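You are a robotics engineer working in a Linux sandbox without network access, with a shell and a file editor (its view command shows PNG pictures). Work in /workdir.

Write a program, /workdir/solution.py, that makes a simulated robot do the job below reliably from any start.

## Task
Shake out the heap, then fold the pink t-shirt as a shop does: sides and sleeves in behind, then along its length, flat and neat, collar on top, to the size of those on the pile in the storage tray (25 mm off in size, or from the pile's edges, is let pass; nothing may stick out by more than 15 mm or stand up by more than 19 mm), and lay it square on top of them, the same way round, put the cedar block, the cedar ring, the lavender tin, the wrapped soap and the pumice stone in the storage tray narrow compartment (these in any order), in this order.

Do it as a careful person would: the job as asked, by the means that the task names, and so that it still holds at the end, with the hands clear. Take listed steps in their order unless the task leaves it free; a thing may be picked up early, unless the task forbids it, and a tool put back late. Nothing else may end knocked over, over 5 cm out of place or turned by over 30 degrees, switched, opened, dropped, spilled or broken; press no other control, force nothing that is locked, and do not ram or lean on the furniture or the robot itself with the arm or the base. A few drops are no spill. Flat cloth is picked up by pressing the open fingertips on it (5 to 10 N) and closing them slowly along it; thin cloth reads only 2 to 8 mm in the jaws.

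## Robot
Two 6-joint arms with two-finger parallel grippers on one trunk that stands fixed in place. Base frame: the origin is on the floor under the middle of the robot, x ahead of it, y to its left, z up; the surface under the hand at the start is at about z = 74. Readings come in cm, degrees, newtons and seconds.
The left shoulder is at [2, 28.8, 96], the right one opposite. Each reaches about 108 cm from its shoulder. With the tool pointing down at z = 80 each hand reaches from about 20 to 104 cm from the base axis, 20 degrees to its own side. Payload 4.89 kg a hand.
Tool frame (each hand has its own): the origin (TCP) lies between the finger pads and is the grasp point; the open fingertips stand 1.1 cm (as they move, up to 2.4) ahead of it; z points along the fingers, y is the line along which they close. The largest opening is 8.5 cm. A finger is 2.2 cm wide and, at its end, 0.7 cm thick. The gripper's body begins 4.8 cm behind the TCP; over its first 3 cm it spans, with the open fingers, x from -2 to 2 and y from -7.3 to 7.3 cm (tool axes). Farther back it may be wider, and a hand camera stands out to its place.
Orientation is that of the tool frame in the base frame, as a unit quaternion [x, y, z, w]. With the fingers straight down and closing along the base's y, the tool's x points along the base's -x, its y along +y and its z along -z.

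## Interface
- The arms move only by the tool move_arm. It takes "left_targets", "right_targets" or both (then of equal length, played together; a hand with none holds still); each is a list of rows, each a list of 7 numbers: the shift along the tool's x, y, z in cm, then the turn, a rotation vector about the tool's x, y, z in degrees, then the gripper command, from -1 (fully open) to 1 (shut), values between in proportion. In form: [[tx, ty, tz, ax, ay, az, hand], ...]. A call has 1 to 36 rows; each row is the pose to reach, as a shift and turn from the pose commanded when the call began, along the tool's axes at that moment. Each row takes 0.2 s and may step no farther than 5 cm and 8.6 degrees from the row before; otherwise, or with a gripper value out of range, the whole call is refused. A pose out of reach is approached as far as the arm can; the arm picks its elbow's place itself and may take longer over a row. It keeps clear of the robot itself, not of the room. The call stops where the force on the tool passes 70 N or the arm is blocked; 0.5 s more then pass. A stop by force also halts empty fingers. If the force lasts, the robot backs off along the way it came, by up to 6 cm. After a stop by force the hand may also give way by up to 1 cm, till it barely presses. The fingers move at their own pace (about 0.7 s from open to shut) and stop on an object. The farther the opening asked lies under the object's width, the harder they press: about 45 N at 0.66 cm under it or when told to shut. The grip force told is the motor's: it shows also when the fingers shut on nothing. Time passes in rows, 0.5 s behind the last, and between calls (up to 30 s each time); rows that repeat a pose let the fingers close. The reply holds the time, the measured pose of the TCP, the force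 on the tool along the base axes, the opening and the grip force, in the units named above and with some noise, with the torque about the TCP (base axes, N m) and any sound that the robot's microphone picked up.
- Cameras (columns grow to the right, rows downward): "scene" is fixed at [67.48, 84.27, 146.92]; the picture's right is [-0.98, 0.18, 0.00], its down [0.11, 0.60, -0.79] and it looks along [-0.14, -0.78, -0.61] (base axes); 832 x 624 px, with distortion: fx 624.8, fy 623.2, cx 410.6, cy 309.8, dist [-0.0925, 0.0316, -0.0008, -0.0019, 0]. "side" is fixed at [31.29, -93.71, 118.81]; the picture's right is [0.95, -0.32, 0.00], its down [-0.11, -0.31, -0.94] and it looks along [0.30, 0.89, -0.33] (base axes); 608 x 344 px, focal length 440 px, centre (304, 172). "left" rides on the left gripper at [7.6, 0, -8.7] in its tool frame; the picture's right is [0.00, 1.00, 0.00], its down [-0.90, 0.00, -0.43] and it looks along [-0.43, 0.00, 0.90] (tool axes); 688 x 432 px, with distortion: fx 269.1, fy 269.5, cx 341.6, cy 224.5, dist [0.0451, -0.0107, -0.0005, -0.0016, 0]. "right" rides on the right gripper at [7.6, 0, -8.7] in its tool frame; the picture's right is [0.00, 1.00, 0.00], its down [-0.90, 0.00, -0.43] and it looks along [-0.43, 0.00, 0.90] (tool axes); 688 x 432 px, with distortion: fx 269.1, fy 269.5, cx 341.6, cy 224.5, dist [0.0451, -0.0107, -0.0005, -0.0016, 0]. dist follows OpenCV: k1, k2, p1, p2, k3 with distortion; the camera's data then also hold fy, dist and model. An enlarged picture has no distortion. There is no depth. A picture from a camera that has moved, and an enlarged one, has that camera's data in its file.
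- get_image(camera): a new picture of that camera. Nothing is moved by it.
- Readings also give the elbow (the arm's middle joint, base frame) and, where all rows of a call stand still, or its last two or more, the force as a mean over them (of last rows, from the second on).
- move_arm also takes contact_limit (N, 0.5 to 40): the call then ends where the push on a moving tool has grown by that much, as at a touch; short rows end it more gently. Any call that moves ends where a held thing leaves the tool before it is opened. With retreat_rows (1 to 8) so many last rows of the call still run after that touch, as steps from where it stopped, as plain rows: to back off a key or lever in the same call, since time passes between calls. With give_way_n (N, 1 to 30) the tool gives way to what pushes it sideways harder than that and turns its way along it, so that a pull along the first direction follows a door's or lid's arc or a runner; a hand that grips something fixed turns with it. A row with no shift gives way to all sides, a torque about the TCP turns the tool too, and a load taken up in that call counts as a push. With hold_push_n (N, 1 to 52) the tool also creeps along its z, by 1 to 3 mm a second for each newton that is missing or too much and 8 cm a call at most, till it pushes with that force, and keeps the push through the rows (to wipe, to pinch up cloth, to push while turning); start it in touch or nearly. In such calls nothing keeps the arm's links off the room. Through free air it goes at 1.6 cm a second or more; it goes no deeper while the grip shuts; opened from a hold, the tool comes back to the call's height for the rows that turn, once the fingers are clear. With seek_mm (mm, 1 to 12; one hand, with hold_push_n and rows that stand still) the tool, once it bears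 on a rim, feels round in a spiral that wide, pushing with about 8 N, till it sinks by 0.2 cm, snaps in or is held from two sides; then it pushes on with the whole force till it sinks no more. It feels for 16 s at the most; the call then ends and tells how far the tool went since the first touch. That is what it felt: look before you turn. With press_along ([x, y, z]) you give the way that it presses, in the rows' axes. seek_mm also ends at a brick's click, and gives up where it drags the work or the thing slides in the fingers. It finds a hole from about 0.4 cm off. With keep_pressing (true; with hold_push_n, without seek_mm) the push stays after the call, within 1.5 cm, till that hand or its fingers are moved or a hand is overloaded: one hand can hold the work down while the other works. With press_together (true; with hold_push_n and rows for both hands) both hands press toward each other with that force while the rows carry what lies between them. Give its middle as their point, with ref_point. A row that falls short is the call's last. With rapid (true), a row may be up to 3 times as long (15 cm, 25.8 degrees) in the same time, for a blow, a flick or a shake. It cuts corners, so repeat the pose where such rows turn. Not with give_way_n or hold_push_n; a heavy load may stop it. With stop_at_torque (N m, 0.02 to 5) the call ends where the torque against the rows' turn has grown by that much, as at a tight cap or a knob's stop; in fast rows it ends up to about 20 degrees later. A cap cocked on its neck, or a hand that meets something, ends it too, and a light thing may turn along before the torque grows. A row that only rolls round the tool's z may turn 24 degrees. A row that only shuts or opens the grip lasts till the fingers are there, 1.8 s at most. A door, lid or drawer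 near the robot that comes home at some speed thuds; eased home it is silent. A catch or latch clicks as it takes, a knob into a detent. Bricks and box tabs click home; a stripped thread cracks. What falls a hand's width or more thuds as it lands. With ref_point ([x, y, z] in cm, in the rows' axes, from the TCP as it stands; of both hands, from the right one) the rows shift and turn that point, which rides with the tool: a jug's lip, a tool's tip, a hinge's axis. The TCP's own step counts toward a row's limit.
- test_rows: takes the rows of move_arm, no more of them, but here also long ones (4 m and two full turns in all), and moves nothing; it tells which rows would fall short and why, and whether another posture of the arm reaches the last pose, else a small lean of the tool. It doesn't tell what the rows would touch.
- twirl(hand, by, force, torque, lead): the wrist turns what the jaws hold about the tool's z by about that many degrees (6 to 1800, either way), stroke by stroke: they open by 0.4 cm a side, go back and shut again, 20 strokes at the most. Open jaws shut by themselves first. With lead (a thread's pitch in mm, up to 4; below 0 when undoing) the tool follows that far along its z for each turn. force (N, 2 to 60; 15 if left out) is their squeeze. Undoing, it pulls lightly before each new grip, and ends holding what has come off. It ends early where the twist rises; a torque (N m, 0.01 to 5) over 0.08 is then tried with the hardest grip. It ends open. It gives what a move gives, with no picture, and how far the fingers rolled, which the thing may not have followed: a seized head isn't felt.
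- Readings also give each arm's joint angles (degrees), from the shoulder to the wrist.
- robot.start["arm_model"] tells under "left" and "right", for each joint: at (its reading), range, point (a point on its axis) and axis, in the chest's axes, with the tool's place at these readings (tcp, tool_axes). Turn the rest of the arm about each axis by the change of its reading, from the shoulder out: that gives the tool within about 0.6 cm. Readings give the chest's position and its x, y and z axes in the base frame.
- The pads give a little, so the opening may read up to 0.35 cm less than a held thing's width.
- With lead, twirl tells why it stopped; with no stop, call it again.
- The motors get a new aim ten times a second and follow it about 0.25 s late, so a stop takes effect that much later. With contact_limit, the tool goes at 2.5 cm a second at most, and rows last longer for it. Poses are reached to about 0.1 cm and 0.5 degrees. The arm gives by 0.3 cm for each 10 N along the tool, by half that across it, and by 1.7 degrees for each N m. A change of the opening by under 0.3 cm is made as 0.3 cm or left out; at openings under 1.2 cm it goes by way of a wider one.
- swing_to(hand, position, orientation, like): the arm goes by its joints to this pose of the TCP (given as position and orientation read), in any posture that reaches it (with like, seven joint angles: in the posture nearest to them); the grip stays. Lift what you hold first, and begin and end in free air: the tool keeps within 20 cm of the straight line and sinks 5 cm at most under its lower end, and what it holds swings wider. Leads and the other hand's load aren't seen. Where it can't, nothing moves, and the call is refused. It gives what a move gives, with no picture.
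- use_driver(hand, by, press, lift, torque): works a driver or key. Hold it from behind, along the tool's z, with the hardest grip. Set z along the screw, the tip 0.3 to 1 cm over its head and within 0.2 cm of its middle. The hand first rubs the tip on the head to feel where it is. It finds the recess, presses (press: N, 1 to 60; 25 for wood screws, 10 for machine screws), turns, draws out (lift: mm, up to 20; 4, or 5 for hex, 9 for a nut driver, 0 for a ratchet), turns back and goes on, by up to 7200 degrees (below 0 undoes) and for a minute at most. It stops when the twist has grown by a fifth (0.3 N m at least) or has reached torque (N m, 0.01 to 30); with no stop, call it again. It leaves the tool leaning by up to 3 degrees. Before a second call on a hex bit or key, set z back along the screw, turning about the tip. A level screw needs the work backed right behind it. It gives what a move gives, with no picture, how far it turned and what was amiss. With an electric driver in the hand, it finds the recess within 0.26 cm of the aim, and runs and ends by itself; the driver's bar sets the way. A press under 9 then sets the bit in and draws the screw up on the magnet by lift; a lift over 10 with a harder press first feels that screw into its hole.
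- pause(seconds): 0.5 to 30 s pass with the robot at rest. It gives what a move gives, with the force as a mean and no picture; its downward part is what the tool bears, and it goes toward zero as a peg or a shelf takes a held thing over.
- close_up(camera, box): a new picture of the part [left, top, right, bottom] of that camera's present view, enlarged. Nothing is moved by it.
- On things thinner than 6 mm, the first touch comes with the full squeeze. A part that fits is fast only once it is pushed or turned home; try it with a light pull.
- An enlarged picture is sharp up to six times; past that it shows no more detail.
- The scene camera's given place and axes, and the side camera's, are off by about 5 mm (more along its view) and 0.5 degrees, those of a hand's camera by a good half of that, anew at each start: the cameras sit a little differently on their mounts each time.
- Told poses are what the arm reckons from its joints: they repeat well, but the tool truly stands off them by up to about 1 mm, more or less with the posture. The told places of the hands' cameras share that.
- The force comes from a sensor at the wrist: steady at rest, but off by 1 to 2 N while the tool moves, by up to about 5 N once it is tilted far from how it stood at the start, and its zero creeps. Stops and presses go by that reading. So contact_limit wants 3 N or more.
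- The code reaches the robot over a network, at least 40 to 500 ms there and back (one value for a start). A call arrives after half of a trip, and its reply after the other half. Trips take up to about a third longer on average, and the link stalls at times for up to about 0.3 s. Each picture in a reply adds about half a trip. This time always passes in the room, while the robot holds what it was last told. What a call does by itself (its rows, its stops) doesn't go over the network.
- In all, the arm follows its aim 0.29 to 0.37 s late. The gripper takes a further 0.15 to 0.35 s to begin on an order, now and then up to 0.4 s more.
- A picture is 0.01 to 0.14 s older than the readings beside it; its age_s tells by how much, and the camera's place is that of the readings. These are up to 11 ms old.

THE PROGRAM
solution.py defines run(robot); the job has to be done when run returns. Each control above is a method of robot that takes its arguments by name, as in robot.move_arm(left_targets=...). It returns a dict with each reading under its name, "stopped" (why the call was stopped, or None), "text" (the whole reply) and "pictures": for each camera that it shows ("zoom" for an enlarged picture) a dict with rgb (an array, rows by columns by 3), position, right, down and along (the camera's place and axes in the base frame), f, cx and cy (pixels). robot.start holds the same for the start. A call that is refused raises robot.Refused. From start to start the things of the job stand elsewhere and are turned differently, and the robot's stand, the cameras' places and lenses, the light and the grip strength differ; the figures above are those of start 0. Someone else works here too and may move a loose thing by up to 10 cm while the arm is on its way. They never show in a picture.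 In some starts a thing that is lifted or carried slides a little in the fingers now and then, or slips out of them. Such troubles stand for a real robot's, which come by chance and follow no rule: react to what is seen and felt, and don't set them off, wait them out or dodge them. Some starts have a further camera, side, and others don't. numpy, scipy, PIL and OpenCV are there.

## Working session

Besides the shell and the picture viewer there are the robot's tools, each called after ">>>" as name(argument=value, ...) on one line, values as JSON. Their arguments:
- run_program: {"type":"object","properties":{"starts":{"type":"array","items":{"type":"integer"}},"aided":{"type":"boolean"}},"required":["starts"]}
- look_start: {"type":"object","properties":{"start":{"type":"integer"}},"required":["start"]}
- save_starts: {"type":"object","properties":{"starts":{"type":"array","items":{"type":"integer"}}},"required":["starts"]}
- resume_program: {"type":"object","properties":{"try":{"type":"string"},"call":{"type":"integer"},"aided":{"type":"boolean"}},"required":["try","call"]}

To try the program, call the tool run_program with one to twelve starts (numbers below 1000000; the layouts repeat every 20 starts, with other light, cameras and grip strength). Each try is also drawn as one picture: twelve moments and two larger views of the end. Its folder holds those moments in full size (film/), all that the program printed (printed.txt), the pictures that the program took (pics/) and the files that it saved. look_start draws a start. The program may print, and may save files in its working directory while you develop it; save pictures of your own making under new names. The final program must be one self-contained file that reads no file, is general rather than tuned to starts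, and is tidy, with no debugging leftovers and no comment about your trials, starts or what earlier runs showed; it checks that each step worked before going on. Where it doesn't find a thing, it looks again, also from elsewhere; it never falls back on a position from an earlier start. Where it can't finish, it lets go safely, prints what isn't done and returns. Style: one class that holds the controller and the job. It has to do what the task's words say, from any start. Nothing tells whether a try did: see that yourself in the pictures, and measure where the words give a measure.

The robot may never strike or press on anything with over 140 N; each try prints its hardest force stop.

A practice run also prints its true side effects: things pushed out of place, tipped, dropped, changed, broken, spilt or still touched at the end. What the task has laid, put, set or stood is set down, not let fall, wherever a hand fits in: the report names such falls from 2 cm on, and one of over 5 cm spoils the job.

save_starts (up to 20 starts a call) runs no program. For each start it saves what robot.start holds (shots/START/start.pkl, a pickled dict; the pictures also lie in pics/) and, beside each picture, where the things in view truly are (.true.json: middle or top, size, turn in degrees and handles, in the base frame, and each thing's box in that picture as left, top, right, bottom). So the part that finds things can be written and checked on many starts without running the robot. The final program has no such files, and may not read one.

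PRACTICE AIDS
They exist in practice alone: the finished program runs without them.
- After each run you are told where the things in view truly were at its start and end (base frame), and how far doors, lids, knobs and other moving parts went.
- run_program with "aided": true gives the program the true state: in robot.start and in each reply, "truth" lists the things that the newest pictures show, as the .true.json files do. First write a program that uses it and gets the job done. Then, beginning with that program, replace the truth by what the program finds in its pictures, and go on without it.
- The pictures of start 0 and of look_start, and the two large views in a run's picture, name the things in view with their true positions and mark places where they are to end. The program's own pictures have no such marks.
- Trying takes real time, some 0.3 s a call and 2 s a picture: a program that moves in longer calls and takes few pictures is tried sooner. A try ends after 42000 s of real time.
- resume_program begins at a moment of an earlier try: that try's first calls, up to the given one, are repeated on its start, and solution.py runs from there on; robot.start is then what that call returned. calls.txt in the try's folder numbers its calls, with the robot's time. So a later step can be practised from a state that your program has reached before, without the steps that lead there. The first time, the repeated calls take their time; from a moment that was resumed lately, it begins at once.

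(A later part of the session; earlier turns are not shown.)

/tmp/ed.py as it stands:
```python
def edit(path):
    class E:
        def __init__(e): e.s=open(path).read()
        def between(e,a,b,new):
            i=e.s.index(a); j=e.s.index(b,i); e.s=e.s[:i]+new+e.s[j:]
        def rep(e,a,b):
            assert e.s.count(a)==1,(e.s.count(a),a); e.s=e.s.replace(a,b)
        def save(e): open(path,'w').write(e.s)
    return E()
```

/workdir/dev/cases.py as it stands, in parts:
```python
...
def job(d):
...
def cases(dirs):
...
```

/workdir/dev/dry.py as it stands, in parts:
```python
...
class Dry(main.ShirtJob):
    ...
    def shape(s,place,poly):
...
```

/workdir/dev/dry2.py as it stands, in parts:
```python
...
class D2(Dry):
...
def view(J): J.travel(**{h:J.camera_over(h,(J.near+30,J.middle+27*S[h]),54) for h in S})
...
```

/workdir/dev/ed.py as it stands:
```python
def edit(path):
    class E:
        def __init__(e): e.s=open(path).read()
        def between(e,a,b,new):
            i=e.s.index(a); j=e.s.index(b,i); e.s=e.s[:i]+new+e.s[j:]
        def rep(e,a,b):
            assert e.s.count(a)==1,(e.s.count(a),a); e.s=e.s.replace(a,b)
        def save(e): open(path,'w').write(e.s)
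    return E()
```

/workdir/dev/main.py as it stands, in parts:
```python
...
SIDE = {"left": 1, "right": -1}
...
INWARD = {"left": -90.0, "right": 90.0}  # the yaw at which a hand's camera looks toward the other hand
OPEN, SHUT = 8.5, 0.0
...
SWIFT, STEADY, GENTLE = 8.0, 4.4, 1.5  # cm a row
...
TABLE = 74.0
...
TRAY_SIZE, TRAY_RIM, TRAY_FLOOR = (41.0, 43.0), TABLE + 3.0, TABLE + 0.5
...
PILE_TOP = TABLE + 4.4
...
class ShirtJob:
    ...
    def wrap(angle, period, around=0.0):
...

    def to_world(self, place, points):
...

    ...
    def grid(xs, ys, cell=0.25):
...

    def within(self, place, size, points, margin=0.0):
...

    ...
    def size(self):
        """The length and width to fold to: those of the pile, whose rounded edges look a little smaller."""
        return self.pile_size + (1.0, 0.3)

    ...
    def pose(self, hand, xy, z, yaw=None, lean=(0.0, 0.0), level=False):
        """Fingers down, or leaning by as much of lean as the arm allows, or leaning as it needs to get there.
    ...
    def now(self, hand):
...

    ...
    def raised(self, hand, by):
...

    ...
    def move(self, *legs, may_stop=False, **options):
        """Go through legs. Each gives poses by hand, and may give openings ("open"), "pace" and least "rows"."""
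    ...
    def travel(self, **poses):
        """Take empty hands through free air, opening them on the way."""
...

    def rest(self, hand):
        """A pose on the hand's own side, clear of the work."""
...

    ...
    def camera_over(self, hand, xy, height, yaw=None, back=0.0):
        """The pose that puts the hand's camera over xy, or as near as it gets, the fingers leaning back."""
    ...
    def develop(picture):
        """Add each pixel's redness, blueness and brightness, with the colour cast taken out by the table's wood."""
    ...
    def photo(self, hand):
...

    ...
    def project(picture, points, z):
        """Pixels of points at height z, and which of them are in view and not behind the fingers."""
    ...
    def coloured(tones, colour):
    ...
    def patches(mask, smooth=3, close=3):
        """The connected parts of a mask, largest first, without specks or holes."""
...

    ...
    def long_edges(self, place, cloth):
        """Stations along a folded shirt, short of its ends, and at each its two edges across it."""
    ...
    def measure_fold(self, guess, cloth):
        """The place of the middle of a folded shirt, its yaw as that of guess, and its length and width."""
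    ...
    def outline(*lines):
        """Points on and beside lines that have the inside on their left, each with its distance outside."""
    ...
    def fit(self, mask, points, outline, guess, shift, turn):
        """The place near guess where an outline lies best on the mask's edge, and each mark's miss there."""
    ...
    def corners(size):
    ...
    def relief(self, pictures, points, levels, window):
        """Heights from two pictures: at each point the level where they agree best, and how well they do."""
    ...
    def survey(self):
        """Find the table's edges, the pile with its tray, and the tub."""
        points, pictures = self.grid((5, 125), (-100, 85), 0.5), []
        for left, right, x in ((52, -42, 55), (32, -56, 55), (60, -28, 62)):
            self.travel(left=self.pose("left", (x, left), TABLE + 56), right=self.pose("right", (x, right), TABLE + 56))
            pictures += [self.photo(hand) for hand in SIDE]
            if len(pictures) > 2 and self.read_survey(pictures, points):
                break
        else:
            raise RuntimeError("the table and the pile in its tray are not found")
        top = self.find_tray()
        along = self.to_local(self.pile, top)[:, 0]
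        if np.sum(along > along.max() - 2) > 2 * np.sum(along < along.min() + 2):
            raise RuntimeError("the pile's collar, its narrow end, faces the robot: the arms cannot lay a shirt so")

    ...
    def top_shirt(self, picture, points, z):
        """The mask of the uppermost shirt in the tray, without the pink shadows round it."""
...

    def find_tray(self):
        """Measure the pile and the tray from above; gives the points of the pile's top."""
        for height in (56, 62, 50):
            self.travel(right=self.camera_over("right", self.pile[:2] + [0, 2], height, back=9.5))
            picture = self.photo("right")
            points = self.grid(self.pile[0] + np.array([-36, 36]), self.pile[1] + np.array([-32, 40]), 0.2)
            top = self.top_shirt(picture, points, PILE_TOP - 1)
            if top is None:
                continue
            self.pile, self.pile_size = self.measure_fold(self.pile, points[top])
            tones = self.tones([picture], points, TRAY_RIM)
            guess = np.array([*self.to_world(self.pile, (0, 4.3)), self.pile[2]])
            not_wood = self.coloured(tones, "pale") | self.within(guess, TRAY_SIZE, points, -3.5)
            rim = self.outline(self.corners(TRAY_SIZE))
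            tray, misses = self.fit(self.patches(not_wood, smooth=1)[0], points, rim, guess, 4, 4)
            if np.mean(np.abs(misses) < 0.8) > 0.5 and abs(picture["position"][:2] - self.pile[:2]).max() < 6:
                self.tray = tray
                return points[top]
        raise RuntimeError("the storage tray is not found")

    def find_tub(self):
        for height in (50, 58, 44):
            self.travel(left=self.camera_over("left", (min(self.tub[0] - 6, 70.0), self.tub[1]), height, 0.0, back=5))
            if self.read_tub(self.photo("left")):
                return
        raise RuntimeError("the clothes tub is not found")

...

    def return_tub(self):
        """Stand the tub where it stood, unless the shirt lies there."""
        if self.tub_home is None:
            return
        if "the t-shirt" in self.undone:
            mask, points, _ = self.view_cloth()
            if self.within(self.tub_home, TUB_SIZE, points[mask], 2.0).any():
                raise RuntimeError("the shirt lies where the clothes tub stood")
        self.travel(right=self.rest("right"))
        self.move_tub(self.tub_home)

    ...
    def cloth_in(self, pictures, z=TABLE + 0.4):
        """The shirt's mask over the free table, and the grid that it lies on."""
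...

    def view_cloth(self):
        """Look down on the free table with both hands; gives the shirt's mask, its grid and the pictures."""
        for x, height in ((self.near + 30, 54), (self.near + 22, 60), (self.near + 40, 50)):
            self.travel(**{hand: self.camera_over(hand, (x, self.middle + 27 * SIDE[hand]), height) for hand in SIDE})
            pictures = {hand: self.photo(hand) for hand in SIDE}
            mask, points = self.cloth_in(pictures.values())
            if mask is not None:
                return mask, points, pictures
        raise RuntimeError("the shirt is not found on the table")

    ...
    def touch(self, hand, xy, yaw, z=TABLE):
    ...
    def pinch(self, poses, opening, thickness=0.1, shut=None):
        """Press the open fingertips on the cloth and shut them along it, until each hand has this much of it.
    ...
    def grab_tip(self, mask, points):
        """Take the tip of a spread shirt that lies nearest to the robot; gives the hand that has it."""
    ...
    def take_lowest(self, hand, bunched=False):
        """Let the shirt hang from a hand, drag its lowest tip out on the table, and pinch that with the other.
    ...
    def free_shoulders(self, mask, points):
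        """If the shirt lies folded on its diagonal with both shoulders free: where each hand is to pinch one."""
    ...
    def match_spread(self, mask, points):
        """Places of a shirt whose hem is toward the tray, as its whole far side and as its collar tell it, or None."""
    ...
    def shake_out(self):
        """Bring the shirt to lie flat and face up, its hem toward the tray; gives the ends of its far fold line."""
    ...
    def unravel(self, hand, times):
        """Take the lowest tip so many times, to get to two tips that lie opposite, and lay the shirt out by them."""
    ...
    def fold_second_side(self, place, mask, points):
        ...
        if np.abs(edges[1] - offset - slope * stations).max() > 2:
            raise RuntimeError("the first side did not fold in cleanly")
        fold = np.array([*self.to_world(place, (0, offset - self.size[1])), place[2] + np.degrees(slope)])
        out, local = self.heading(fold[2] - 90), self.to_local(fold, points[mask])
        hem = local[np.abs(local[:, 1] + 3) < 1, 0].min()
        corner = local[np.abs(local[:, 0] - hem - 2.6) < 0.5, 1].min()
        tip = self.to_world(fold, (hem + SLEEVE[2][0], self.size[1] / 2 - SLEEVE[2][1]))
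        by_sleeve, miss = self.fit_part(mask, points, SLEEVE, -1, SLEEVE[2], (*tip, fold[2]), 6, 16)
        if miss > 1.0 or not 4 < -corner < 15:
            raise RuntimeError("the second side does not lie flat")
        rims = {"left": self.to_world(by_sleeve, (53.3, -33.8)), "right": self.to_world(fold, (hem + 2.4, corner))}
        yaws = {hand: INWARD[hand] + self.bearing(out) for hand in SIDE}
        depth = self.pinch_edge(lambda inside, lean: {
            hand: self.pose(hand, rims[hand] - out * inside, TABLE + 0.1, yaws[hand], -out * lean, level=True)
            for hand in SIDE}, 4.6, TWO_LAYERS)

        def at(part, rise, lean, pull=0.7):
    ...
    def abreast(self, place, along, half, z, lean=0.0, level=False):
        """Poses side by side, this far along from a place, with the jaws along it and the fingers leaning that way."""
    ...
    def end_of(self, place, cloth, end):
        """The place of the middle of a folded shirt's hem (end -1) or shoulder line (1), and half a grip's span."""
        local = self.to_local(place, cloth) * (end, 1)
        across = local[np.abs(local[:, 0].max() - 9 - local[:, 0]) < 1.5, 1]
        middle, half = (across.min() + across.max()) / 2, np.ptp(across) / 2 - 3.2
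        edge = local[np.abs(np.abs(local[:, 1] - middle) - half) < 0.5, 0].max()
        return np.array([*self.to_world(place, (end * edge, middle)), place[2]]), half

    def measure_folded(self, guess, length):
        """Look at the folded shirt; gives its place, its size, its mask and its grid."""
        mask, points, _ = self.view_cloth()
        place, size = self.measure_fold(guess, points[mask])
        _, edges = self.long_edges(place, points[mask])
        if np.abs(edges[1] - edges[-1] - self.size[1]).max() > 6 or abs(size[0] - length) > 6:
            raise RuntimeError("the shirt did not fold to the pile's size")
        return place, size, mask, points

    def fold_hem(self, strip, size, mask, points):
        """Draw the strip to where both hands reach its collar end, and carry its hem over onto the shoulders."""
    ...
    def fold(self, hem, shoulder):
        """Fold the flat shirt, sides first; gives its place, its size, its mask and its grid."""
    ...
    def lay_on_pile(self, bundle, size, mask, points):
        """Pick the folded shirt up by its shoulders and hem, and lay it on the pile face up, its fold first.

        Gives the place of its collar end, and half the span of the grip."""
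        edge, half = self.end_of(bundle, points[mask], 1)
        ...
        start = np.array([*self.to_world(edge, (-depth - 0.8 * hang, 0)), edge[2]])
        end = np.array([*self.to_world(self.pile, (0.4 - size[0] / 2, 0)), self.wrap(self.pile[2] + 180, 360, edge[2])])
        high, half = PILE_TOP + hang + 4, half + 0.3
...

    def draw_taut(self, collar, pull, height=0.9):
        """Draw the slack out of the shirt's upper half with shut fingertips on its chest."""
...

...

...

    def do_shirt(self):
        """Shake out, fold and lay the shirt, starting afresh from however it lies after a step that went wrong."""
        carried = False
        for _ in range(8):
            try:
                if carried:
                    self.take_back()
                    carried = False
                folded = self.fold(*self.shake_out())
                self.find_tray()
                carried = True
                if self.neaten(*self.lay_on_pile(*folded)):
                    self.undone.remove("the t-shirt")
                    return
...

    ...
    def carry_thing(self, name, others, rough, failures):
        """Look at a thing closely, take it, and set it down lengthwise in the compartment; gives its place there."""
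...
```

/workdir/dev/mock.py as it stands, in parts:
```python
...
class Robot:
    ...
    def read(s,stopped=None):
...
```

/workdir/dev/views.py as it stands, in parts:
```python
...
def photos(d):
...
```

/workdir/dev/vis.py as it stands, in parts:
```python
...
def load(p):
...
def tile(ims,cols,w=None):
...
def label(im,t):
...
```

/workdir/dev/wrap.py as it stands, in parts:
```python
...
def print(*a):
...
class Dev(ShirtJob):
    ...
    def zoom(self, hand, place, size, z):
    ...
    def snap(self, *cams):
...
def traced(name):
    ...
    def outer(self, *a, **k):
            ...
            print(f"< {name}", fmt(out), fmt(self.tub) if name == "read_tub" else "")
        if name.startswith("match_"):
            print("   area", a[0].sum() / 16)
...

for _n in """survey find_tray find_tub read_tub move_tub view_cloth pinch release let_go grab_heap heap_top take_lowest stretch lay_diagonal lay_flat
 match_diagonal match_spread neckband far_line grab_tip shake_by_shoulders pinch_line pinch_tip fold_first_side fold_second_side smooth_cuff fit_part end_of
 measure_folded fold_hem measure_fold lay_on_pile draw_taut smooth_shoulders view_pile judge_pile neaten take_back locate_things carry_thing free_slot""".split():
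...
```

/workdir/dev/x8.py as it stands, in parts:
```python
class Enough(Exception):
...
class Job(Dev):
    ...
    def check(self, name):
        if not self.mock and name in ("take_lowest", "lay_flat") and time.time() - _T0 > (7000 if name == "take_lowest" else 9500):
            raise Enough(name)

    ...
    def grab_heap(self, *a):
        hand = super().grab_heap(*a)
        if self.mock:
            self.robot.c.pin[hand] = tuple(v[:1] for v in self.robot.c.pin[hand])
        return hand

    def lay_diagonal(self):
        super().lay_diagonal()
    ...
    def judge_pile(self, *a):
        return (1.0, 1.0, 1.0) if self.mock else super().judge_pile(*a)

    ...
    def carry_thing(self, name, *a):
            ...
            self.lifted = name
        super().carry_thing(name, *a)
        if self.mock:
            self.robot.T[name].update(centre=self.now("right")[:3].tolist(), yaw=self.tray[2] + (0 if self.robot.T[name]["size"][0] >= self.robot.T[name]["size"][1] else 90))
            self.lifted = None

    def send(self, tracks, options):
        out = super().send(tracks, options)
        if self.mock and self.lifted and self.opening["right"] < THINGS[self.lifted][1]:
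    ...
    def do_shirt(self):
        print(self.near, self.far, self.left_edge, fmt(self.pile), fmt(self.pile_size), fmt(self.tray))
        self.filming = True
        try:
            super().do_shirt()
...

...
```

```bash
cd /workdir; python3 - <<'EOF'
import sys; sys.path.insert(0,'dev')
from ed import edit
e=edit('dev/main.py')
e.rep("if miss > 1.0 or not 4 < -corner < 15:","if miss > 0.7 or abs(by_sleeve[2] - fold[2]) > 11 or not 4 < -corner < 15:")
e.between('''    def draw_taut(self''','''    def do_shirt(''','''    def draw_taut(self, collar):
        """Draw the slack out of the shirt's upper half with shut fingertips on its chest."""
        def at(behind, z):
            return self.abreast(collar, behind, 9.5, PILE_TOP + z)

        self.move({**at(16, 12), "open": dict.fromkeys(SIDE, SHUT)}, at(16, 4), {**at(16, 1.15), "pace": 1.0}, {},
                  {**at(13.9, 1.15), "pace": 0.7}, {}, {**at(13.9, 7), "pace": 2.5})

    def smooth_shoulders(self, collar, half):
        """Stroke along both shoulders with shut fingers, to roll out what the grip has curled back."""
        def at(behind, z):
            return self.abreast(collar, behind, half, PILE_TOP + z, -30)

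        self.move({**at(14, 8), "open": dict.fromkeys(SIDE, SHUT)}, {**at(12, 2.6), "pace": 2.0},
                  {**at(8, 2.1), "pace": GENTLE}, {**at(3, 1.7), "pace": GENTLE}, {**at(0, 1.7), "pace": GENTLE},
                  at(0, 12))

    def view_pile(self):
        """The uppermost shirt in the tray: its points in the pile's own axes, and their heights."""
        aside = self.pose("left", (48, self.middle - 15), max(TABLE + 25, self.now("left")[2]), self.now("left")[3])
        self.move({"left": aside, "right": self.raised("right", 6), "pace": SWIFT})
        pictures = []
        for side in (3.5, -3.5):
            self.travel(right=self.camera_over("right", self.pile[:2] + (side, side + 1), 58, back=9.5))
            pictures.append(self.photo("right"))
        return self.read_pile(pictures)

    def read_pile(self, pictures):
        local = self.grid((-26, 26), (-22, 22))
        points = self.to_world(self.pile, local)
        heights, scores = self.relief(pictures, points, np.arange(TABLE, PILE_TOP + 9, 0.25), 6)
        tops = [self.top_shirt(picture, points, PILE_TOP + 1) for picture in pictures]
        if any(top is None for top in tops):
            raise RuntimeError("no shirt is seen in the tray")
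        heights = TABLE + cv2.medianBlur((4 * (heights - TABLE) * (scores > 0.5)).astype("u1"), 7) / 4
        return local[tops[0] & tops[1]], heights[tops[0] & tops[1]]

    def judge_pile(self, level):
        """How far the laid shirt's collar end falls short of the pile's, its worst other edge, and its highest hump."""
        def reach(axis, end, stations):
            return np.array([(end * cloth[np.abs(cloth[:, 1 - axis] - station) < 0.5, axis]).max(initial=0.0)
                             for station in stations])

        cloth, heights = self.view_pile()
        length, width = self.size / 2
        inner = (np.abs(cloth) < (length - 3, width - 2)).all(1)
        if inner.sum() < 8 * self.size.prod() or np.median(heights[inner]) < level + 0.9:
            raise RuntimeError("the shirt has not come to lie on the pile")
        edges = [reach(0, -1, (-9, 0, 9)) - length, *(reach(1, end, (-13, -4, 5)) - width for end in (1, -1))]
        hump = np.percentile(heights[inner], 99) - np.median(heights[inner])
        cloth = cloth[heights > level + 0.7]
        return length - 1.2 - np.mean(reach(0, 1, (-10.5, -7.5, 7.5, 10.5))), np.abs(edges).max(), hump

    def neaten(self, collar, half, level):
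        """Uncurl the collar end of the shirt on the pile if it needs it; tells whether the shirt can be left so."""
        short, askew, hump = self.judge_pile(level)
        for remedy in (lambda: self.draw_taut(collar), lambda: self.smooth_shoulders(collar, half)):
            if short > 2.0 and askew < 3.5:
                self.travel(**self.abreast(collar, 16, half, PILE_TOP + 20))
                remedy()
                short, askew, hump = self.judge_pile(level)
        return max(short, askew) < 3.5 and hump < 3.5

    def take_back(self, level):
        """If the shirt lies on the pile, lift it off and lay it out on the table again."""
        cloth, heights = self.view_pile()
        inner = (np.abs(cloth) < self.pile_size / 2 - 4).all(1) & (heights > level + 0.9)
        if inner.sum() > 1000:
            best = np.linalg.norm(cloth[inner] - cloth[inner].mean(0), axis=1).argmin()
            spot, z = self.to_world(self.pile, cloth[inner][best]), PILE_TOP + (heights[inner][best] - level) / 2
            self.travel(left=self.rest("left"))
            self.pinch({"right": self.touch("right", spot, INWARD["right"], z)}, 6.0)
            self.move({"right": self.raised("right", 30)})
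            self.unravel(self.take_lowest("right", bunched=True), 2)

''')
e.rep('''        carried = False
        for _ in range(8):
            try:
                if carried:
                    self.take_back()
                    carried = False
                folded = self.fold(*self.shake_out())
                self.find_tray()
                carried = True
                if self.neaten(*self.lay_on_pile(*folded)):
''','''        level = None  # of the bare pile, from when the shirt is carried there
        for _ in range(8):
            try:
                if level is not None:
                    self.take_back(level)
                    level = None
                folded = self.fold(*self.shake_out())
                self.find_tray()
                level = np.median(self.view_pile()[1])
                if self.neaten(*self.lay_on_pile(*folded), level):
''')
e.save()
EOF
cat > dev/t13.py <<'EOF'
from cases import *
from main import *
def pic(J,p): return dict(J.develop({a:b for a,b in load(p).items() if not isinstance(b,str)}),shut=False)
ims=[]
for d in sys.argv[1:]:
    J=job(d); P=[p for p in photos(d) if p[0]=='view_pile']
    P=[P[i:i+2] for i in range(0,len(P),3)][:5]
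    level={'016_start75':77.9,'016_start79':78.8}.get(d[5:])
    for a,b in P:
        pics=[pic(J,a[1]),pic(J,b[1])]; cloth,h=J.read_pile(pics); J.view_pile=lambda:(cloth,h)
        if level is None: level=np.median(h); print(d,'level',level); continue
        try: r=np.round(J.judge_pile(level),1)
        except RuntimeError as e: r=e
        print(d,a[3],r,'median %.1f max %.1f'%(np.median(h)-level,np.percentile(h,99.8)-level))
        local=J.grid((-26,26),(-22,22)); H=np.zeros(local.shape[:2]); idx=np.round((cloth-local[0,0])/.25).astype(int); H[idx[:,0],idx[:,1]]=np.maximum(h-level,.3)
        im=cv2.applyColorMap(np.clip(H/6*255,0,255).astype('u1'),cv2.COLORMAP_TURBO)[...,::-1].copy()
        u,v,_=J.project(pics[0],J.to_world(J.pile,local),PILE_TOP+1); rgb=cv2.remap(pics[0]['rgb'],u,v,cv2.INTER_LINEAR)
        out=[]
        for i in (rgb,im):
            i=cv2.resize(i,None,fx=1.1,fy=1.1); c=((np.array([[-18.6,-14.3],[18.6,14.3]])-local[0,0])/.25*1.1).astype(int)[:,::-1]; cv2.rectangle(i,tuple(c[0].tolist()),tuple(c[1].tolist()),(255,255,255),1); out.append(i[::-1,::-1].copy())
        ims.append(label(np.hstack(out),d[-2:]+a[3]))
save('dev/o.png',tile(ims,4))
EOF
python3 dev/t13.py runs/016_start79 runs/016_start75; python3 - <<'EOF'
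import sys; sys.path.insert(0,'/workdir/dev')
from cases import *
from main import *
for name,J,pics,T in cases(['runs/016_start74','runs/016_start75','runs/016_start79']):
    mask,points=J.cloth_in(pics.values()); w,c=J.match_spread(mask,points); print(name,mask.sum()//16,w is not None,c is not None,end=' | ')
EOF
```

```text
runs/016_start79 #168 [4.5 0.8 1.8] median 3.2 max 7.0
runs/016_start79 #179 [3.  1.  2.2] median 2.7 max 6.2
runs/016_start79 #190 [1.9 1.8 2.2] median 3.0 max 6.5
runs/016_start79 #201 [-1.   1.7  4.2] median 2.7 max 7.7
runs/016_start75 #156 [2.9 1.4 2. ] median 2.6 max 4.6
runs/016_start75 #167 [2.9 1.4 1.8] median 2.6 max 5.3
runs/016_start75 #178 [1.9 1.7 2.8] median 2.3 max 5.6
runs/016_start75 #189 [0.3 2.1 3.8] median 2.6 max 6.8
runs/016_start75 #269 [0.3 2.1 4. ] median 2.6 max 6.6
16s74#28 387 False False | 16s74#81 1889 False False | 16s74#108 2695 True True | 16s74#122 2837 False True | 16s74#135 2482 True True | 16s74#146 1788 False False | 16s74#163 499 False False | 16s74#266 487 False False | 16s75#22 433 False False | 16s75#77 2051 False False | 16s75#104 2718 True True | 16s75#116 2715 True True | 16s75#127 1864 False False | 16s75#140 1020 False False | 16s75#296 672 False False | 16s79#22 440 False False | 16s79#75 1784 False False | 16s79#102 2900 True True | 16s79#116 2992 True True | 16s79#128 2712 True True | 16s79#139 1895 False False | 16s79#152 1048 False False | 
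```

View /workdir/dev/o.png

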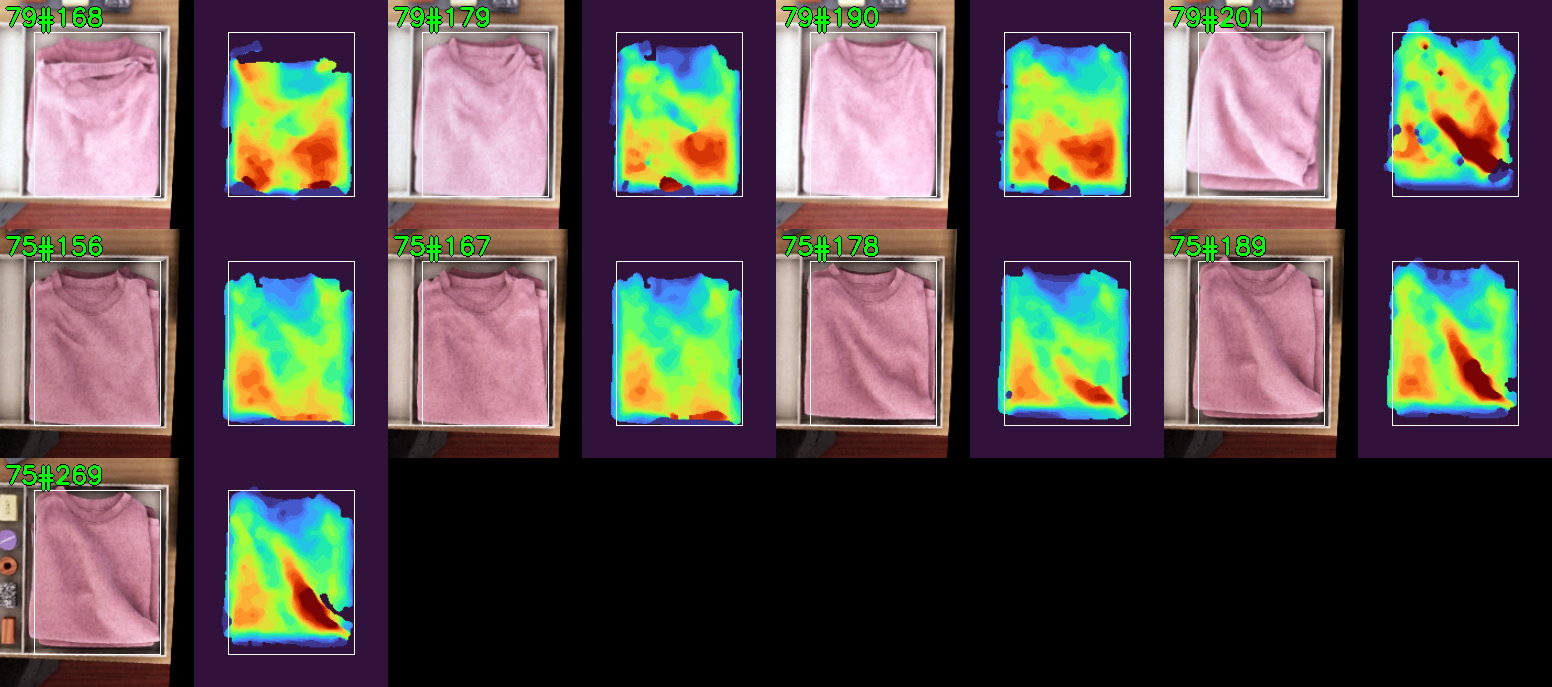

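```bash
cd /workdir; python3 - <<'EOF'
import sys; sys.path.insert(0,'dev')
from ed import edit
e=edit('dev/main.py')
e.rep("(0.4 - size[0] / 2, 0)","(1.2 - size[0] / 2, 0)")
e.rep("return self.pile_size + (1.0, 0.3)","return self.pile_size + (1.3, 0.3)")
e.rep("if short > 2.0 and askew < 3.5:","if short > 2.4 and askew < 3.5:")
e.save()
e=edit('dev/wrap.py')
e.rep("match_diagonal match_spread","free_shoulders match_spread")
e.rep('if name.startswith("match_"):','if name.startswith("match_"):')
e.save()
e=edit('dev/x8.py')
e.rep('(7000 if name == "take_lowest" else 9500)','(8000 if name == "take_lowest" else 10000)')
e.between('''    def view_pile(self):''','''    def do_shirt(''','''    def view_pile(self):
        if self.mock:
            self.read_pile = lambda pictures: (np.zeros((5, 2)), np.full(5, 78.0))
        out = super().view_pile()
        if not self.mock:
            self.zoom("right", self.pile, (46, 38), PILE_TOP + 2)
            self.snap("scene", "side")
        return out

    def neaten(self, collar, half, level):
        self.filming = False
        print("   level", level)
        try:
            good = super().neaten(collar, half, level)
            if self.mock or time.time() - _T0 < 13500:
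                print("   PAT")
                at = lambda z, behind: self.abreast(collar, behind, 9.0, PILE_TOP + z)
                self.travel(**at(20, 28))
                for behind in (28, 31.5) if self.layout % 2 else (29,):
                    self.move({**at(7, behind), "open": dict.fromkeys(SIDE, 6.0)})
                    self.move({**at(0.0, behind), "pace": 0.5}, contact_limit=8, may_stop=True)
                    self.move({"rows": 3}, {**at(7, behind), "pace": 2.0})
                self.judge_pile(level)
        except RuntimeError as e:
            print("   neaten:", e)
            good = False
        print("   good", good)
        return good or time.time() - _T0 > 8000

    def take_back(self, level):
        if not self.mock and time.time() - _T0 > 9000:
            raise Enough("take_back")
        super().take_back(level)

''')
e.s=e.s[:e.s.index('    def return_tub(self):')].rstrip()+'\n'
e.rep('''        return (1.0, 1.0, 1.0) if self.mock else super().judge_pile(*a)''','''        if self.mock:
            self.view_pile()
            self.looks += 1
            return (3.0 if self.looks < 3 else 1.0, 1.0, 1.0)
        return super().judge_pile(*a)''')
e.rep('''        super().carry_thing(name, *a)
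''','''        out = super().carry_thing(name, *a)
''')
e.rep('''            self.lifted = None

''','''            self.lifted = None
        return out

''')
e.between('''    def measure_folded(self''','''    def view_pile(''','''    def measure_folded(self, guess, length):
        mask, points, _ = self.view_cloth()
        place, size = self.measure_fold(guess, points[mask])
        _, edges = self.long_edges(place, points[mask])
        print("   widths", np.round(edges[1] - edges[-1], 1)[::2])
        if (np.abs(edges[1] - edges[-1] - self.size[1]).max() > 6 or abs(size[0] - length) > 6) and not self.mock:
            raise RuntimeError("the shirt did not fold to the pile's size")
        return place, size, mask, points

''')
e.save()
EOF
cat dev/main.py dev/wrap.py dev/x8.py > solution.py; (timeout 500 python3 dev/mock.py 0 > /tmp/m0.txt 2>&1 &) ; timeout 500 python3 dev/mock.py 16 2>&1 | tail -8; sleep 20; tail -8 /tmp/m0.txt; grep -v "^   \|^> \|^< " /tmp/mock16/log.txt /tmp/mock0/log.txt | head; cat dev/dry3.py | head -40
```

```text
   !! call 73 row 8: arms gap 2.6
   !! call 74 row 0: arms gap 1.6
clock 311 real 25
time 311.0999999999995
   !! call 73 row 9: arms gap 3.0
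   !! call 74 row 0: arms gap 2.5
clock 411 real 37
time 410.99999999999926
/tmp/mock16/log.txt:23.0 103.0 65.0 [47.8 -35.4 3.1] [38.4 29.3] [47.7 -31.1 2.1]
/tmp/mock16/log.txt: 28.8]
/tmp/mock16/log.txt:stopped: the storage tray is not found
/tmp/mock16/log.txt:not done: the cedar block, the wrapped soap, the pumice stone, the cedar ring, the lavender tin
/tmp/mock0/log.txt:23.0 103.0 55.0 [47.3 -44.8 -2.0] [38.4 29.3] [47.6 -40.5 -3.3]
/tmp/mock0/log.txt: 28.5]
/tmp/mock0/log.txt:the job is done
import sys; sys.path.insert(0,'/workdir/dev')
exec(open('/workdir/dev/dry2.py').read().split('\nfor i in map')[0])
from cases import cases
import glob
for name,K,pics,T in cases(sorted(glob.glob('runs/00[789]_*')+glob.glob('runs/014_*')+glob.glob('runs/015_*'))):
    if K is None: continue
    mask,points=K.cloth_in(pics.values())
    if mask is None or not 1400<mask.sum()/16<2300: continue
    d=K.match_diagonal(mask,points)
    if d is None: continue
    sp=K.shoulder_spots(d,mask,points); i=int(name.split('s')[1].split('#')[0])%20
    J=D2(i); J.tips=[]; view(J); J.shake_by_shoulders(sp); J.lay_flat(0.)
    print(name,i,d.round(),{h:v.round() for h,v in sp.items()},[(n[:6],round(g,1),bad) for n,(g,w),bad,_ in J.out if g<5 or bad])
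```

```bash
cd /workdir; cat /tmp/m0.txt | head -20; grep -B9 -A3 " #74 " /tmp/mock0/log.txt | cut -c1-170 | grep -v photo
```

```text
   !! call 73 row 9: arms gap 3.0
   !! call 74 row 0: arms gap 2.5
clock 411 real 37
time 410.99999999999926
        T ([71.0 -14.8 74.3] [25.5 -14.4 74.3] [85.0 35.9 74.3] [27.0 36.5 64.0] [49.2 50.6 74.3]) {'centre': [49.2, 19.1, 74.1], 'top_z': np.float64(76.2), 'lies_open': 
   15s c153.9 #51 n16   | l [82.5 48.6 127.0 -90.0 15.9 4.3] e0.0 F[-0.0 -6.4 -0.0] w0.5 g40 | r [82.5 -12.8 127.0 90.0 25.0 5.1] e0.0 F[0.0 6.4 0.0] w0.5 g40 
        T ([80.5 -11.5 120.5] [82.0 -12.6 86.9] [83.0 36.0 108.8] [81.7 35.4 74.4] [84.0 49.0 111.3]) {'centre': [82.0, 19.5, 109.1], 'top_z': np.float64(128.1), 'lies_op
   16s c159.4 #52 n25   | l [32.5 47.0 75.2 -90.0 -4.6 -3.9] e0.0 F[-0.0 -1.8 -0.0] w0.5 g40 | r [32.5 -11.2 75.2 90.0 20.0 0.0] e0.0 F[0.0 1.8 0.0] w0.5 g40 
        T ([36.3 -13.6 74.3] [72.2 -13.3 74.3] [51.0 35.9 74.3] [81.5 35.4 74.3] [45.7 50.9 74.3]) {'centre': [49.4, 19.5, 74.5], 'top_z': np.float64(77.0), 'lies_open': 
> release ({left:1 right:-1} 3.0) 
   16s c161.3 #53 n7   | l [32.9 47.4 92.0 -90.0 -4.6 -0.0] e0.0 F[0.0 0.0 0.0] w3.0 g0 | r [30.8 -11.2 92.0 90.0 20.0 0.0] e0.0 F[0.0 0.0 0.0] w3.0 g0 
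> view_cloth () 
   16s c163.0 #54 n6   | l [53.0 38.0 116.8 -90.0 0.0 -0.0] e0.0 F[0.0 0.0 0.0] w8.5 g0 | r [53.0 -0.8 116.8 90.0 -0.0 0.0] e0.0 F[0.0 0.0 0.0] w8.5 g0 
< view_cloth (<(352, 380)> <(352, 380, 2)> {left:pic right:pic}) 
> fold_second_side ([44.0 18.6 90.0] <(352, 380)> <(352, 380, 2)>) 
--
   18s c215.8 #72 n3   | r [43.8 -41.7 119.7 90.0 -0.0 -9.5] e0.0 F[0.0 0.0 0.0] w8.5 g0 
< view_pile (<(5, 2)> [78.0 78.0 78.0 78.0 78.0]) 
> lay_on_pile ([48.4 13.6 86.6] [43.3 34.0] <(352, 380)> <(352, 380, 2)>) 
> end_of ([48.4 13.6 86.6] <(21744, 2)> 1) 
< end_of ([49.6 32.7 86.6] 15.0) 
   18s c218.7 #73 n11   | l [64.3 26.8 92.0 -3.4 -12.0 -0.0] e0.0 F[0.0 0.0 0.0] w8.5 g0 | r [34.4 28.6 92.0 -3.4 -0.0 -0.0] e0.0 F[0.0 0.0 0.0] w8.5 g0 
> pinch ({left:[64.4 27.9 74.4 -3.4 -12.2 -4.3] right:[34.4 29.7 74.4 -3.4 -0.3 -4.3]} 8.5 0.496 {left:[64.2 24.1 74.4 -3.4 -12.6 -10.8] right:[34.2 25.9 74.4 -3.4 -0.6 -
   18s c220.6 #74 n7   | l [64.4 27.9 73.5 -3.4 -12.2 -4.3] e0.0 F[0.0 0.0 0.0] w8.5 g0 | r [34.4 29.7 73.5 -3.4 -0.3 -4.3] e0.0 F[0.0 0.0 0.0] w8.5 g0 
   18s c227.7 #75 n13 {hold_push_n:9}  | l [63.9 24.0 74.0 -3.4 -12.6 -10.8] e1.0 F[0.0 0.0 0.0] w1.7 g0 | r [34.2 25.8 74.0 -3.4 -0.6 -10.8] e1.0 F[0.0 0.0 0.0] w1.7 g0 
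   18s c228.4 #76 n1   | l [63.9 24.0 74.0 -3.4 -12.6 -10.8] e0.0 F[-0.5 0.0 0.0] w0.5 g40 | r [34.2 25.8 74.0 -3.4 -0.6 -10.8] e0.0 F[0.5 -0.0 -0.0] w0.5 g40 
        T ([35.2 13.2 74.3] [56.0 18.2 74.3] [47.3 24.3 74.3] [46.6 22.1 74.3] [52.0 33.6 74.3]) {'centre': [49.1, 11.3, 74.8], 'top_z': np.float64(78.1), 'lies_open': 0.
```

```bash
cd /workdir; python3 - <<'EOF'
import sys; sys.path.insert(0,'dev')
from ed import edit
e=edit('dev/main.py')
e.between('''    def find_tray(self):''','''    def find_tub(''','''    def tray_views(self):
        """Pictures of the tray from above, from one height after another, each with a grid round the tray."""
        for height in (56, 62, 50):
            self.travel(right=self.camera_over("right", self.pile[:2] + [0, 2], height, back=9.5))
            points = self.grid(self.pile[0] + np.array([-36, 36]), self.pile[1] + np.array([-32, 40]), 0.2)
            yield self.photo("right"), points

    def read_tray(self, picture, points):
        tones = self.tones([picture], points, TRAY_RIM)
        guess = np.array([*self.to_world(self.pile, (0, 4.3)), self.pile[2]])
        not_wood = self.coloured(tones, "pale") | self.within(guess, TRAY_SIZE, points, -3.5)
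        rim = self.outline(self.corners(TRAY_SIZE))
        tray, misses = self.fit(self.patches(not_wood, smooth=1)[0], points, rim, guess, 4, 4)
        found = np.mean(np.abs(misses) < 0.8) > 0.5 and abs(picture["position"][:2] - self.pile[:2]).max() < 6
        if found:
            self.tray = tray
        return found

    def find_tray(self):
        if not any(self.read_tray(*view) for view in self.tray_views()):
            raise RuntimeError("the storage tray is not found")

    def find_pile(self):
        """Measure the pile and its tray; gives the points of the pile's top."""
        for picture, points in self.tray_views():
            top = self.top_shirt(picture, points, PILE_TOP - 1)
            if top is not None:
                self.pile, self.pile_size = self.measure_fold(self.pile, points[top])
                if self.read_tray(picture, points):
                    return points[top]
        raise RuntimeError("the pile and its tray are not found")

''')
e.rep("top = self.find_tray()","top = self.find_pile()")
e.rep('''                self.find_tray()
                level''','''                self.find_pile()
                level''')
e.save()
e=edit('dev/wrap.py'); e.rep("survey find_tray","survey find_tray find_pile"); e.save()
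EOF
cat dev/dry2.py
```

```text
"""kinematic dry run of the shake-out and side folds for all layouts with nominal geometry"""
import sys; sys.path.insert(0,'/workdir/dev')
src=open('/workdir/dev/dry.py').read().split('\nfor i in map')[0]; exec(src)
S=main.SIDE
class D2(Dry):
    def __init__(s,i):
        super().__init__(i); s.tub=np.array([s.far-12.1,s.middle-14,180.]); s.t=0; s.leans={}; s.xmin=99
    def send(s,tracks,options):
        super().send(tracks,options); s.t+=.5+.2*len(next(iter(tracks.values())))
        n=s.out[-1][0]
        for h in tracks:
            s.xmin=min(s.xmin,tracks[h][:,0].min())
            if h in s.holding: s.leans[n]=max(s.leans.get(n,0),np.linalg.norm(tracks[h][:,4:6],axis=1).max().round())
    def stretch(s,most): return 73. if most>15.5 else 59.
    def cloth_in(s,*a):
        n=[f.name for f in traceback.extract_stack()][-2]
        if n=='take_lowest':
            h=[h for h in S if h in s.holding][0]; o=main.OTHER[h]; way=s.heading(s.P[o][3]); d=s.D if s.P[h][2]>100 else 33
            s.tips.append((s.P[h][:2]-d*way-[s.near,s.tray_edge]).round().astype(int).tolist())
            return s.shape(np.array([*(s.P[h][:2]-d*way),s.P[o][3]]),[(0,0),(8,-8),(40,-8),(40,8),(8,8)])
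        return s.shape(np.array([s.near+26.,s.tray_edge+10,25.]),[(-23,4),(23,4),(23,40),(-23,40)])
def view(J): J.travel(**{h:J.camera_over(h,(J.near+30,J.middle+27*S[h]),54) for h in S})
for i in map(int,sys.argv[1:]) if len(sys.argv)>1 else range(20):
    J=D2(i); J.tips=[]; full=J.shape(np.array([J.near,J.middle,0.]),[(-5,-45),(70,-45),(70,45),(-5,45)])
    for first,D in (('right',40),('left',30)):
        J.D=D; view(J); J.travel(**{first:J.pose(first,(J.near+25,J.middle-10),84),main.OTHER[first]:J.rest(main.OTHER[first])}); J.holding={first}
        J.take_lowest(J.take_lowest(J.take_lowest(first,True))); J.lay_diagonal()
    t0=J.t
    for nape,yaw in (((18,18),132),((24,19),141),((27,25),119),((26,-24),-126),((29,-28),-123),((22,-22),-135)):
        view(J); p=np.array([max(J.near+52,72)-48+nape[0],J.middle+nape[1],yaw],float); p[:2]=J.to_world(p,(-66.4,0))
        J.shake_by_shoulders(J.shoulder_spots(p,*full)); J.lay_flat(0.)
        for apex in ((58,-22),(52,-25),(60,-19)):
            view(J); sp=J.shoulder_spots(p,*full); sp['left']=J.to_world(p,apex); J.shake_by_shoulders(sp); J.lay_flat(0.)
    view(J); y=J.apart(0,0,0)['left'][1]; p=np.array([max(J.near+5,26)+18,y-30.5,90.])
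    J.pinch_line(*[J.to_world(p,q) for q in ((2.6,-20.5),(60.3,-20.5))]); J.lay_flat(); view(J); J.fold_first_side(*[J.to_world(p,q) for q in ((2.6,-14.3),(62.3,-14.3))])
    print(i,TT[i],'t %.0f'%(t0/2),'xmin %.0f'%J.xmin,J.tips,{k[:9]:int(v) for k,v in J.leans.items() if v>45})
    seen=set()
    for n,(g,w),bad,_ in J.out:
        if (g<4 or bad) and (n,bad[:4],g<4) not in seen: print('     ',n,'%.1f'%g,w,bad); seen.add((n,bad[:4],g<4))
```

```bash
cd /workdir; sed -n '/^for i in map/,$p' dev/dry.py; cat > dev/dry4.py <<'EOF'
import sys; sys.path.insert(0,'/workdir/dev')
exec(open('/workdir/dev/dry2.py').read().split('\nfor i in map')[0])
import pickle
C=pickle.load(open('/tmp/lays.pkl','rb'))
for name,k,K,mask,points,T,*_ in C:
    if K.free_shoulders(mask,points) or K.match_spread(mask,points)[1] is not None: continue
    i=int(name.split('s')[1].split('#')[0])%20
    J=D2(i); J.tips=[]; J.D=40; view(J); J.holding=set()
    h=J.grab_tip(mask,points); J.holding={h}; p=J.P['left'].copy(); J.unravel(h,1)
    print(name,p.round(),[(n[:9],round(g,1),bad) for n,(g,w),bad,_ in J.out if g<4.5 or bad])
EOF
python3 dev/dry4.py
```

```text
for i in map(int,sys.argv[1:]) if len(sys.argv)>1 else range(20):
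    J=Dry(i); strip=np.array([J.near+22.0,J.middle+1.5,90.]); size=np.array([69.5,28.6])
    J.P['right']=J.pose('right',(strip[0]+6,strip[1]-32),92); J.P['left']=J.pose('left',(strip[0]-4,strip[1]+18),92)
    J.smooth_cuff(strip[:2]+[-6,17],strip[:2]+[1,5]); J.travel(**{h:J.camera_over(h,(J.near+30,J.middle+27*main.SIDE[h]),54) for h in main.SIDE})
    J.fold_hem(strip,size,*J.shape(strip,poly(*size)))
    tip=J.P['left'][1]+8.2
    J.travel(**{h:J.camera_over(h,(J.near+30,J.middle+27*main.SIDE[h]),54) for h in main.SIDE}); J.travel(right=J.camera_over('right',J.pile[:2]+[0,2],56,back=9.5))
    b=np.array([strip[0],tip-18.4,90.]); size=np.array([36.8,29.2])
    c,h=J.lay_on_pile(b,size,*J.shape(b,poly(*size))); J.read_pile=lambda p:None; J.draw_taut(c,2.1); J.smooth_shoulders(c,h); J.view_pile(); J.travel(**J.abreast(c,16,h,main.PILE_TOP+20)); J.smooth_shoulders(c,h-2); J.view_pile(); J.travel(left=J.rest('left'))
    print(i,TT[i],'pile',J.pile.round(),'tip %.0f crease-tray %.1f'%(tip,tip-36.5-J.tray_edge),'side lean %.0f'%max(o[3] for o in J.out if o[0] in('lay_on_pile','smooth_shoulders')))
    for n,(g,w),bad,_ in J.out:
        if g<4 or bad: print('     ',n,'%.1f'%g,w,bad)
14s21#65 [  26.   22.   75. -155.   -3.   -1.] []
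14s21#78 [ 26.  -2.  75. -96.   0.   0.] []
14s22#65 [ 52.  25.  75. -25.   0.   0.] []
14s22#97 [ 36.  22.  75. -28.   0.   0.] []
14s22#120 [ 39.  14.  75. -25.   0.   0.] []
14s29#65 [ 39.  38.  75. -25.   0.   0.] []
14s29#97 [ 41.  39.  75. -25.   0.   0.] []
14s29#129 [ 36.  27.  75. -25.   0.   0.] []
14s35#65 [  42.   18.   75. -155.    0.    0.] []
14s35#105 [  41.   18.   75. -155.    0.    0.] []
14s39#65 [  38.    1.   75. -155.    0.    0.] []
15s41#75 [  29.   14.   75. -147.    0.    0.] []
15s55#75 [  39.   22.   75. -155.    0.    0.] []
15s59#75 [  33.    5.   75. -155.    0.    0.] []
15s59#102 [ 26.  40.  75. -32. -18.  11.] []
16s63#75 [ 54.  43.  75. -25.   0.   0.] []
16s63#114 [  41.   24.   75. -155.    0.    0.] []
16s68#74 [  41.   13.   75. -155.    0.    0.] []
16s68#113 [  41.   13.   75. -155.    0.    0.] []
```

```bash
cd /workdir; python3 - <<'EOF'
import sys; sys.path.insert(0,'dev')
from ed import edit
e=edit('dev/dry.py')
e.rep("J.read_pile=lambda p:None; J.draw_taut(c,2.1); J.smooth_shoulders(c,h); J.view_pile(); J.travel(**J.abreast(c,16,h,main.PILE_TOP+20)); J.smooth_shoulders(c,h-2); J.view_pile();","J.view_pile(); J.travel(**J.abreast(c,16,h,main.PILE_TOP+20)); J.draw_taut(c); J.view_pile(); J.travel(**J.abreast(c,16,h,main.PILE_TOP+20)); J.smooth_shoulders(c,h); J.view_pile(); J.travel(**J.abreast(c,28,9,main.PILE_TOP+20)); J.move(J.abreast(c,28,9,main.PILE_TOP+7),J.abreast(c,31.5,9,main.PILE_TOP)); J.view_pile();")
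e.rep("    b=np.array([strip[0],tip-18.4,90.]); size=np.array([36.8,29.2])","    J.read_pile=lambda p:None; J.view_pile(); b=np.array([strip[0],tip-18.4,90.]); size=np.array([37.4,30.2])")
e.save()
EOF
timeout 550 python3 dev/dry.py 2>&1 | cut -c1-130
```

```text
0 (23, 55) pile [ 47. -45.  -2.] tip 32 crease-tray 13.1 side lean 13
1 (18, 60) pile [ 43. -37.  -6.] tip 29 crease-tray 1.9 side lean 20
2 (28, 50) pile [ 53. -51.   1.] tip 37 crease-tray 25.5 side lean 24
3 (28, 60) pile [ 53. -40.   2.] tip 37 crease-tray 13.1 side lean 12
4 (28, 50) pile [ 53. -50.   0.] tip 37 crease-tray 24.5 side lean 23
5 (23, 55) pile [ 48. -44.   1.] tip 32 crease-tray 13.6 side lean 12
6 (28, 60) pile [ 54. -38.  -6.] tip 36 crease-tray 10.0 side lean 12
7 (23, 45) pile [ 47. -55.  -1.] tip 32 crease-tray 23.4 side lean 26
8 (28, 50) pile [ 52. -50.  -1.] tip 37 crease-tray 23.4 side lean 22
9 (28, 60) pile [ 53. -39.   2.] tip 37 crease-tray 12.4 side lean 12
10 (23, 55) pile [ 48. -45.   2.] tip 32 crease-tray 14.2 side lean 12
11 (23, 60) pile [ 46. -40.   1.] tip 32 crease-tray 9.1 side lean 12
12 (28, 50) pile [ 53. -48.  -2.] tip 36 crease-tray 20.6 side lean 20
13 (23, 50) pile [ 47. -49.   4.] tip 32 crease-tray 16.9 side lean 14
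14 (23, 65) pile [ 47. -35.  -1.] tip 32 crease-tray 4.1 side lean 12
15 (28, 65) pile [ 52. -35.   2.] tip 37 crease-tray 8.7 side lean 12
16 (23, 65) pile [ 48. -35.   3.] tip 32 crease-tray 4.0 side lean 12
17 (23, 55) pile [ 47. -45.   3.] tip 32 crease-tray 13.7 side lean 12
18 (28, 60) pile [ 52. -37.   3.] tip 36 crease-tray 9.3 side lean 12
19 (23, 45) pile [ 47. -52.   2.] tip 31 crease-tray 20.0 side lean 19
```

```bash
cd /workdir; python3 - <<'EOF'
import sys; sys.path.insert(0,'dev')
from ed import edit
e=edit('dev/x8.py')
e.rep('''        self.filming = True
        try:''','''        try:''')
e.between('''    def view_cloth(self):''','''    def measure_folded(''','''    def lay_on_pile(self, *a):
        self.filming = True
        return super().lay_on_pile(*a)

    def shake_by_shoulders(self, *a):
        self.filming = True
        try:
            super().shake_by_shoulders(*a)
        finally:
            self.filming = False

''')
e.save()
EOF
cp dev/main.py dev/main_v7.py; cat dev/main.py dev/wrap.py dev/x8.py > solution.py; (timeout 500 python3 dev/mock.py 5 > /tmp/m0.txt 2>&1 &) ; timeout 500 python3 dev/mock.py 16 2>&1 | tail -4; sleep 15; tail -4 /tmp/m0.txt; grep -v "^   \|^> \|^< " /tmp/mock16/log.txt /tmp/mock5/log.txt | head; awk 'length>120' dev/main.py
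```

```text
   !! call 73 row 8: arms gap 2.6
   !! call 74 row 0: arms gap 1.6
clock 414 real 36
time 413.6999999999993
   !! call 74 row 0: arms gap 2.4
clock 314 real 27
time 314.29999999999944
/tmp/mock16/log.txt:23.0 103.0 65.0 [47.8 -35.4 3.1] [38.4 29.3] [47.7 -31.1 2.1]
/tmp/mock16/log.txt: 28.8]
/tmp/mock16/log.txt:the job is done
/tmp/mock5/log.txt:23.0 103.0 55.0 [47.8 -44.3 1.0] [38.3 29.4] [47.9 -40.0 0.0]
/tmp/mock5/log.txt: 29. ]
/tmp/mock5/log.txt:stopped: the storage tray is not found
/tmp/mock5/log.txt:not done: the cedar block, the wrapped soap, the pumice stone, the cedar ring, the lavender tin
```

```bash
cd /workdir; python3 - <<'EOF'
import sys; sys.path.insert(0,'dev')
from ed import edit
e=edit('dev/main.py')
e.rep('''    def find_tray(self):
        if not any(self.read_tray(*view) for view in self.tray_views()):
            raise RuntimeError("the storage tray is not found")

''','')
e.rep('''        self.find_tray()
        failures,''','''        if not any(self.read_tray(*view) for view in self.tray_views()):
            print("the tray's rim is partly hidden: going by where it was last seen")
        failures,''')
e.rep("np.ptp(across) / 2 - 3.2","min(np.ptp(across) / 2 - 3.2, 12.0)")
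e.save()
EOF
cp dev/main.py dev/main_v7.py; cat dev/main.py dev/wrap.py dev/x8.py > solution.py; timeout 500 python3 dev/mock.py 5 2>&1 | tail -4; grep -v "^   \|^> \|^< " /tmp/mock5/log.txt | head -5; awk 'length>120' dev/main.py
```

```text
clock 416 real 21
time 416.4999999999992
23.0 103.0 55.0 [47.8 -44.3 1.0] [38.3 29.4] [47.9 -40.0 0.0]
 29. ]
the job is done
```

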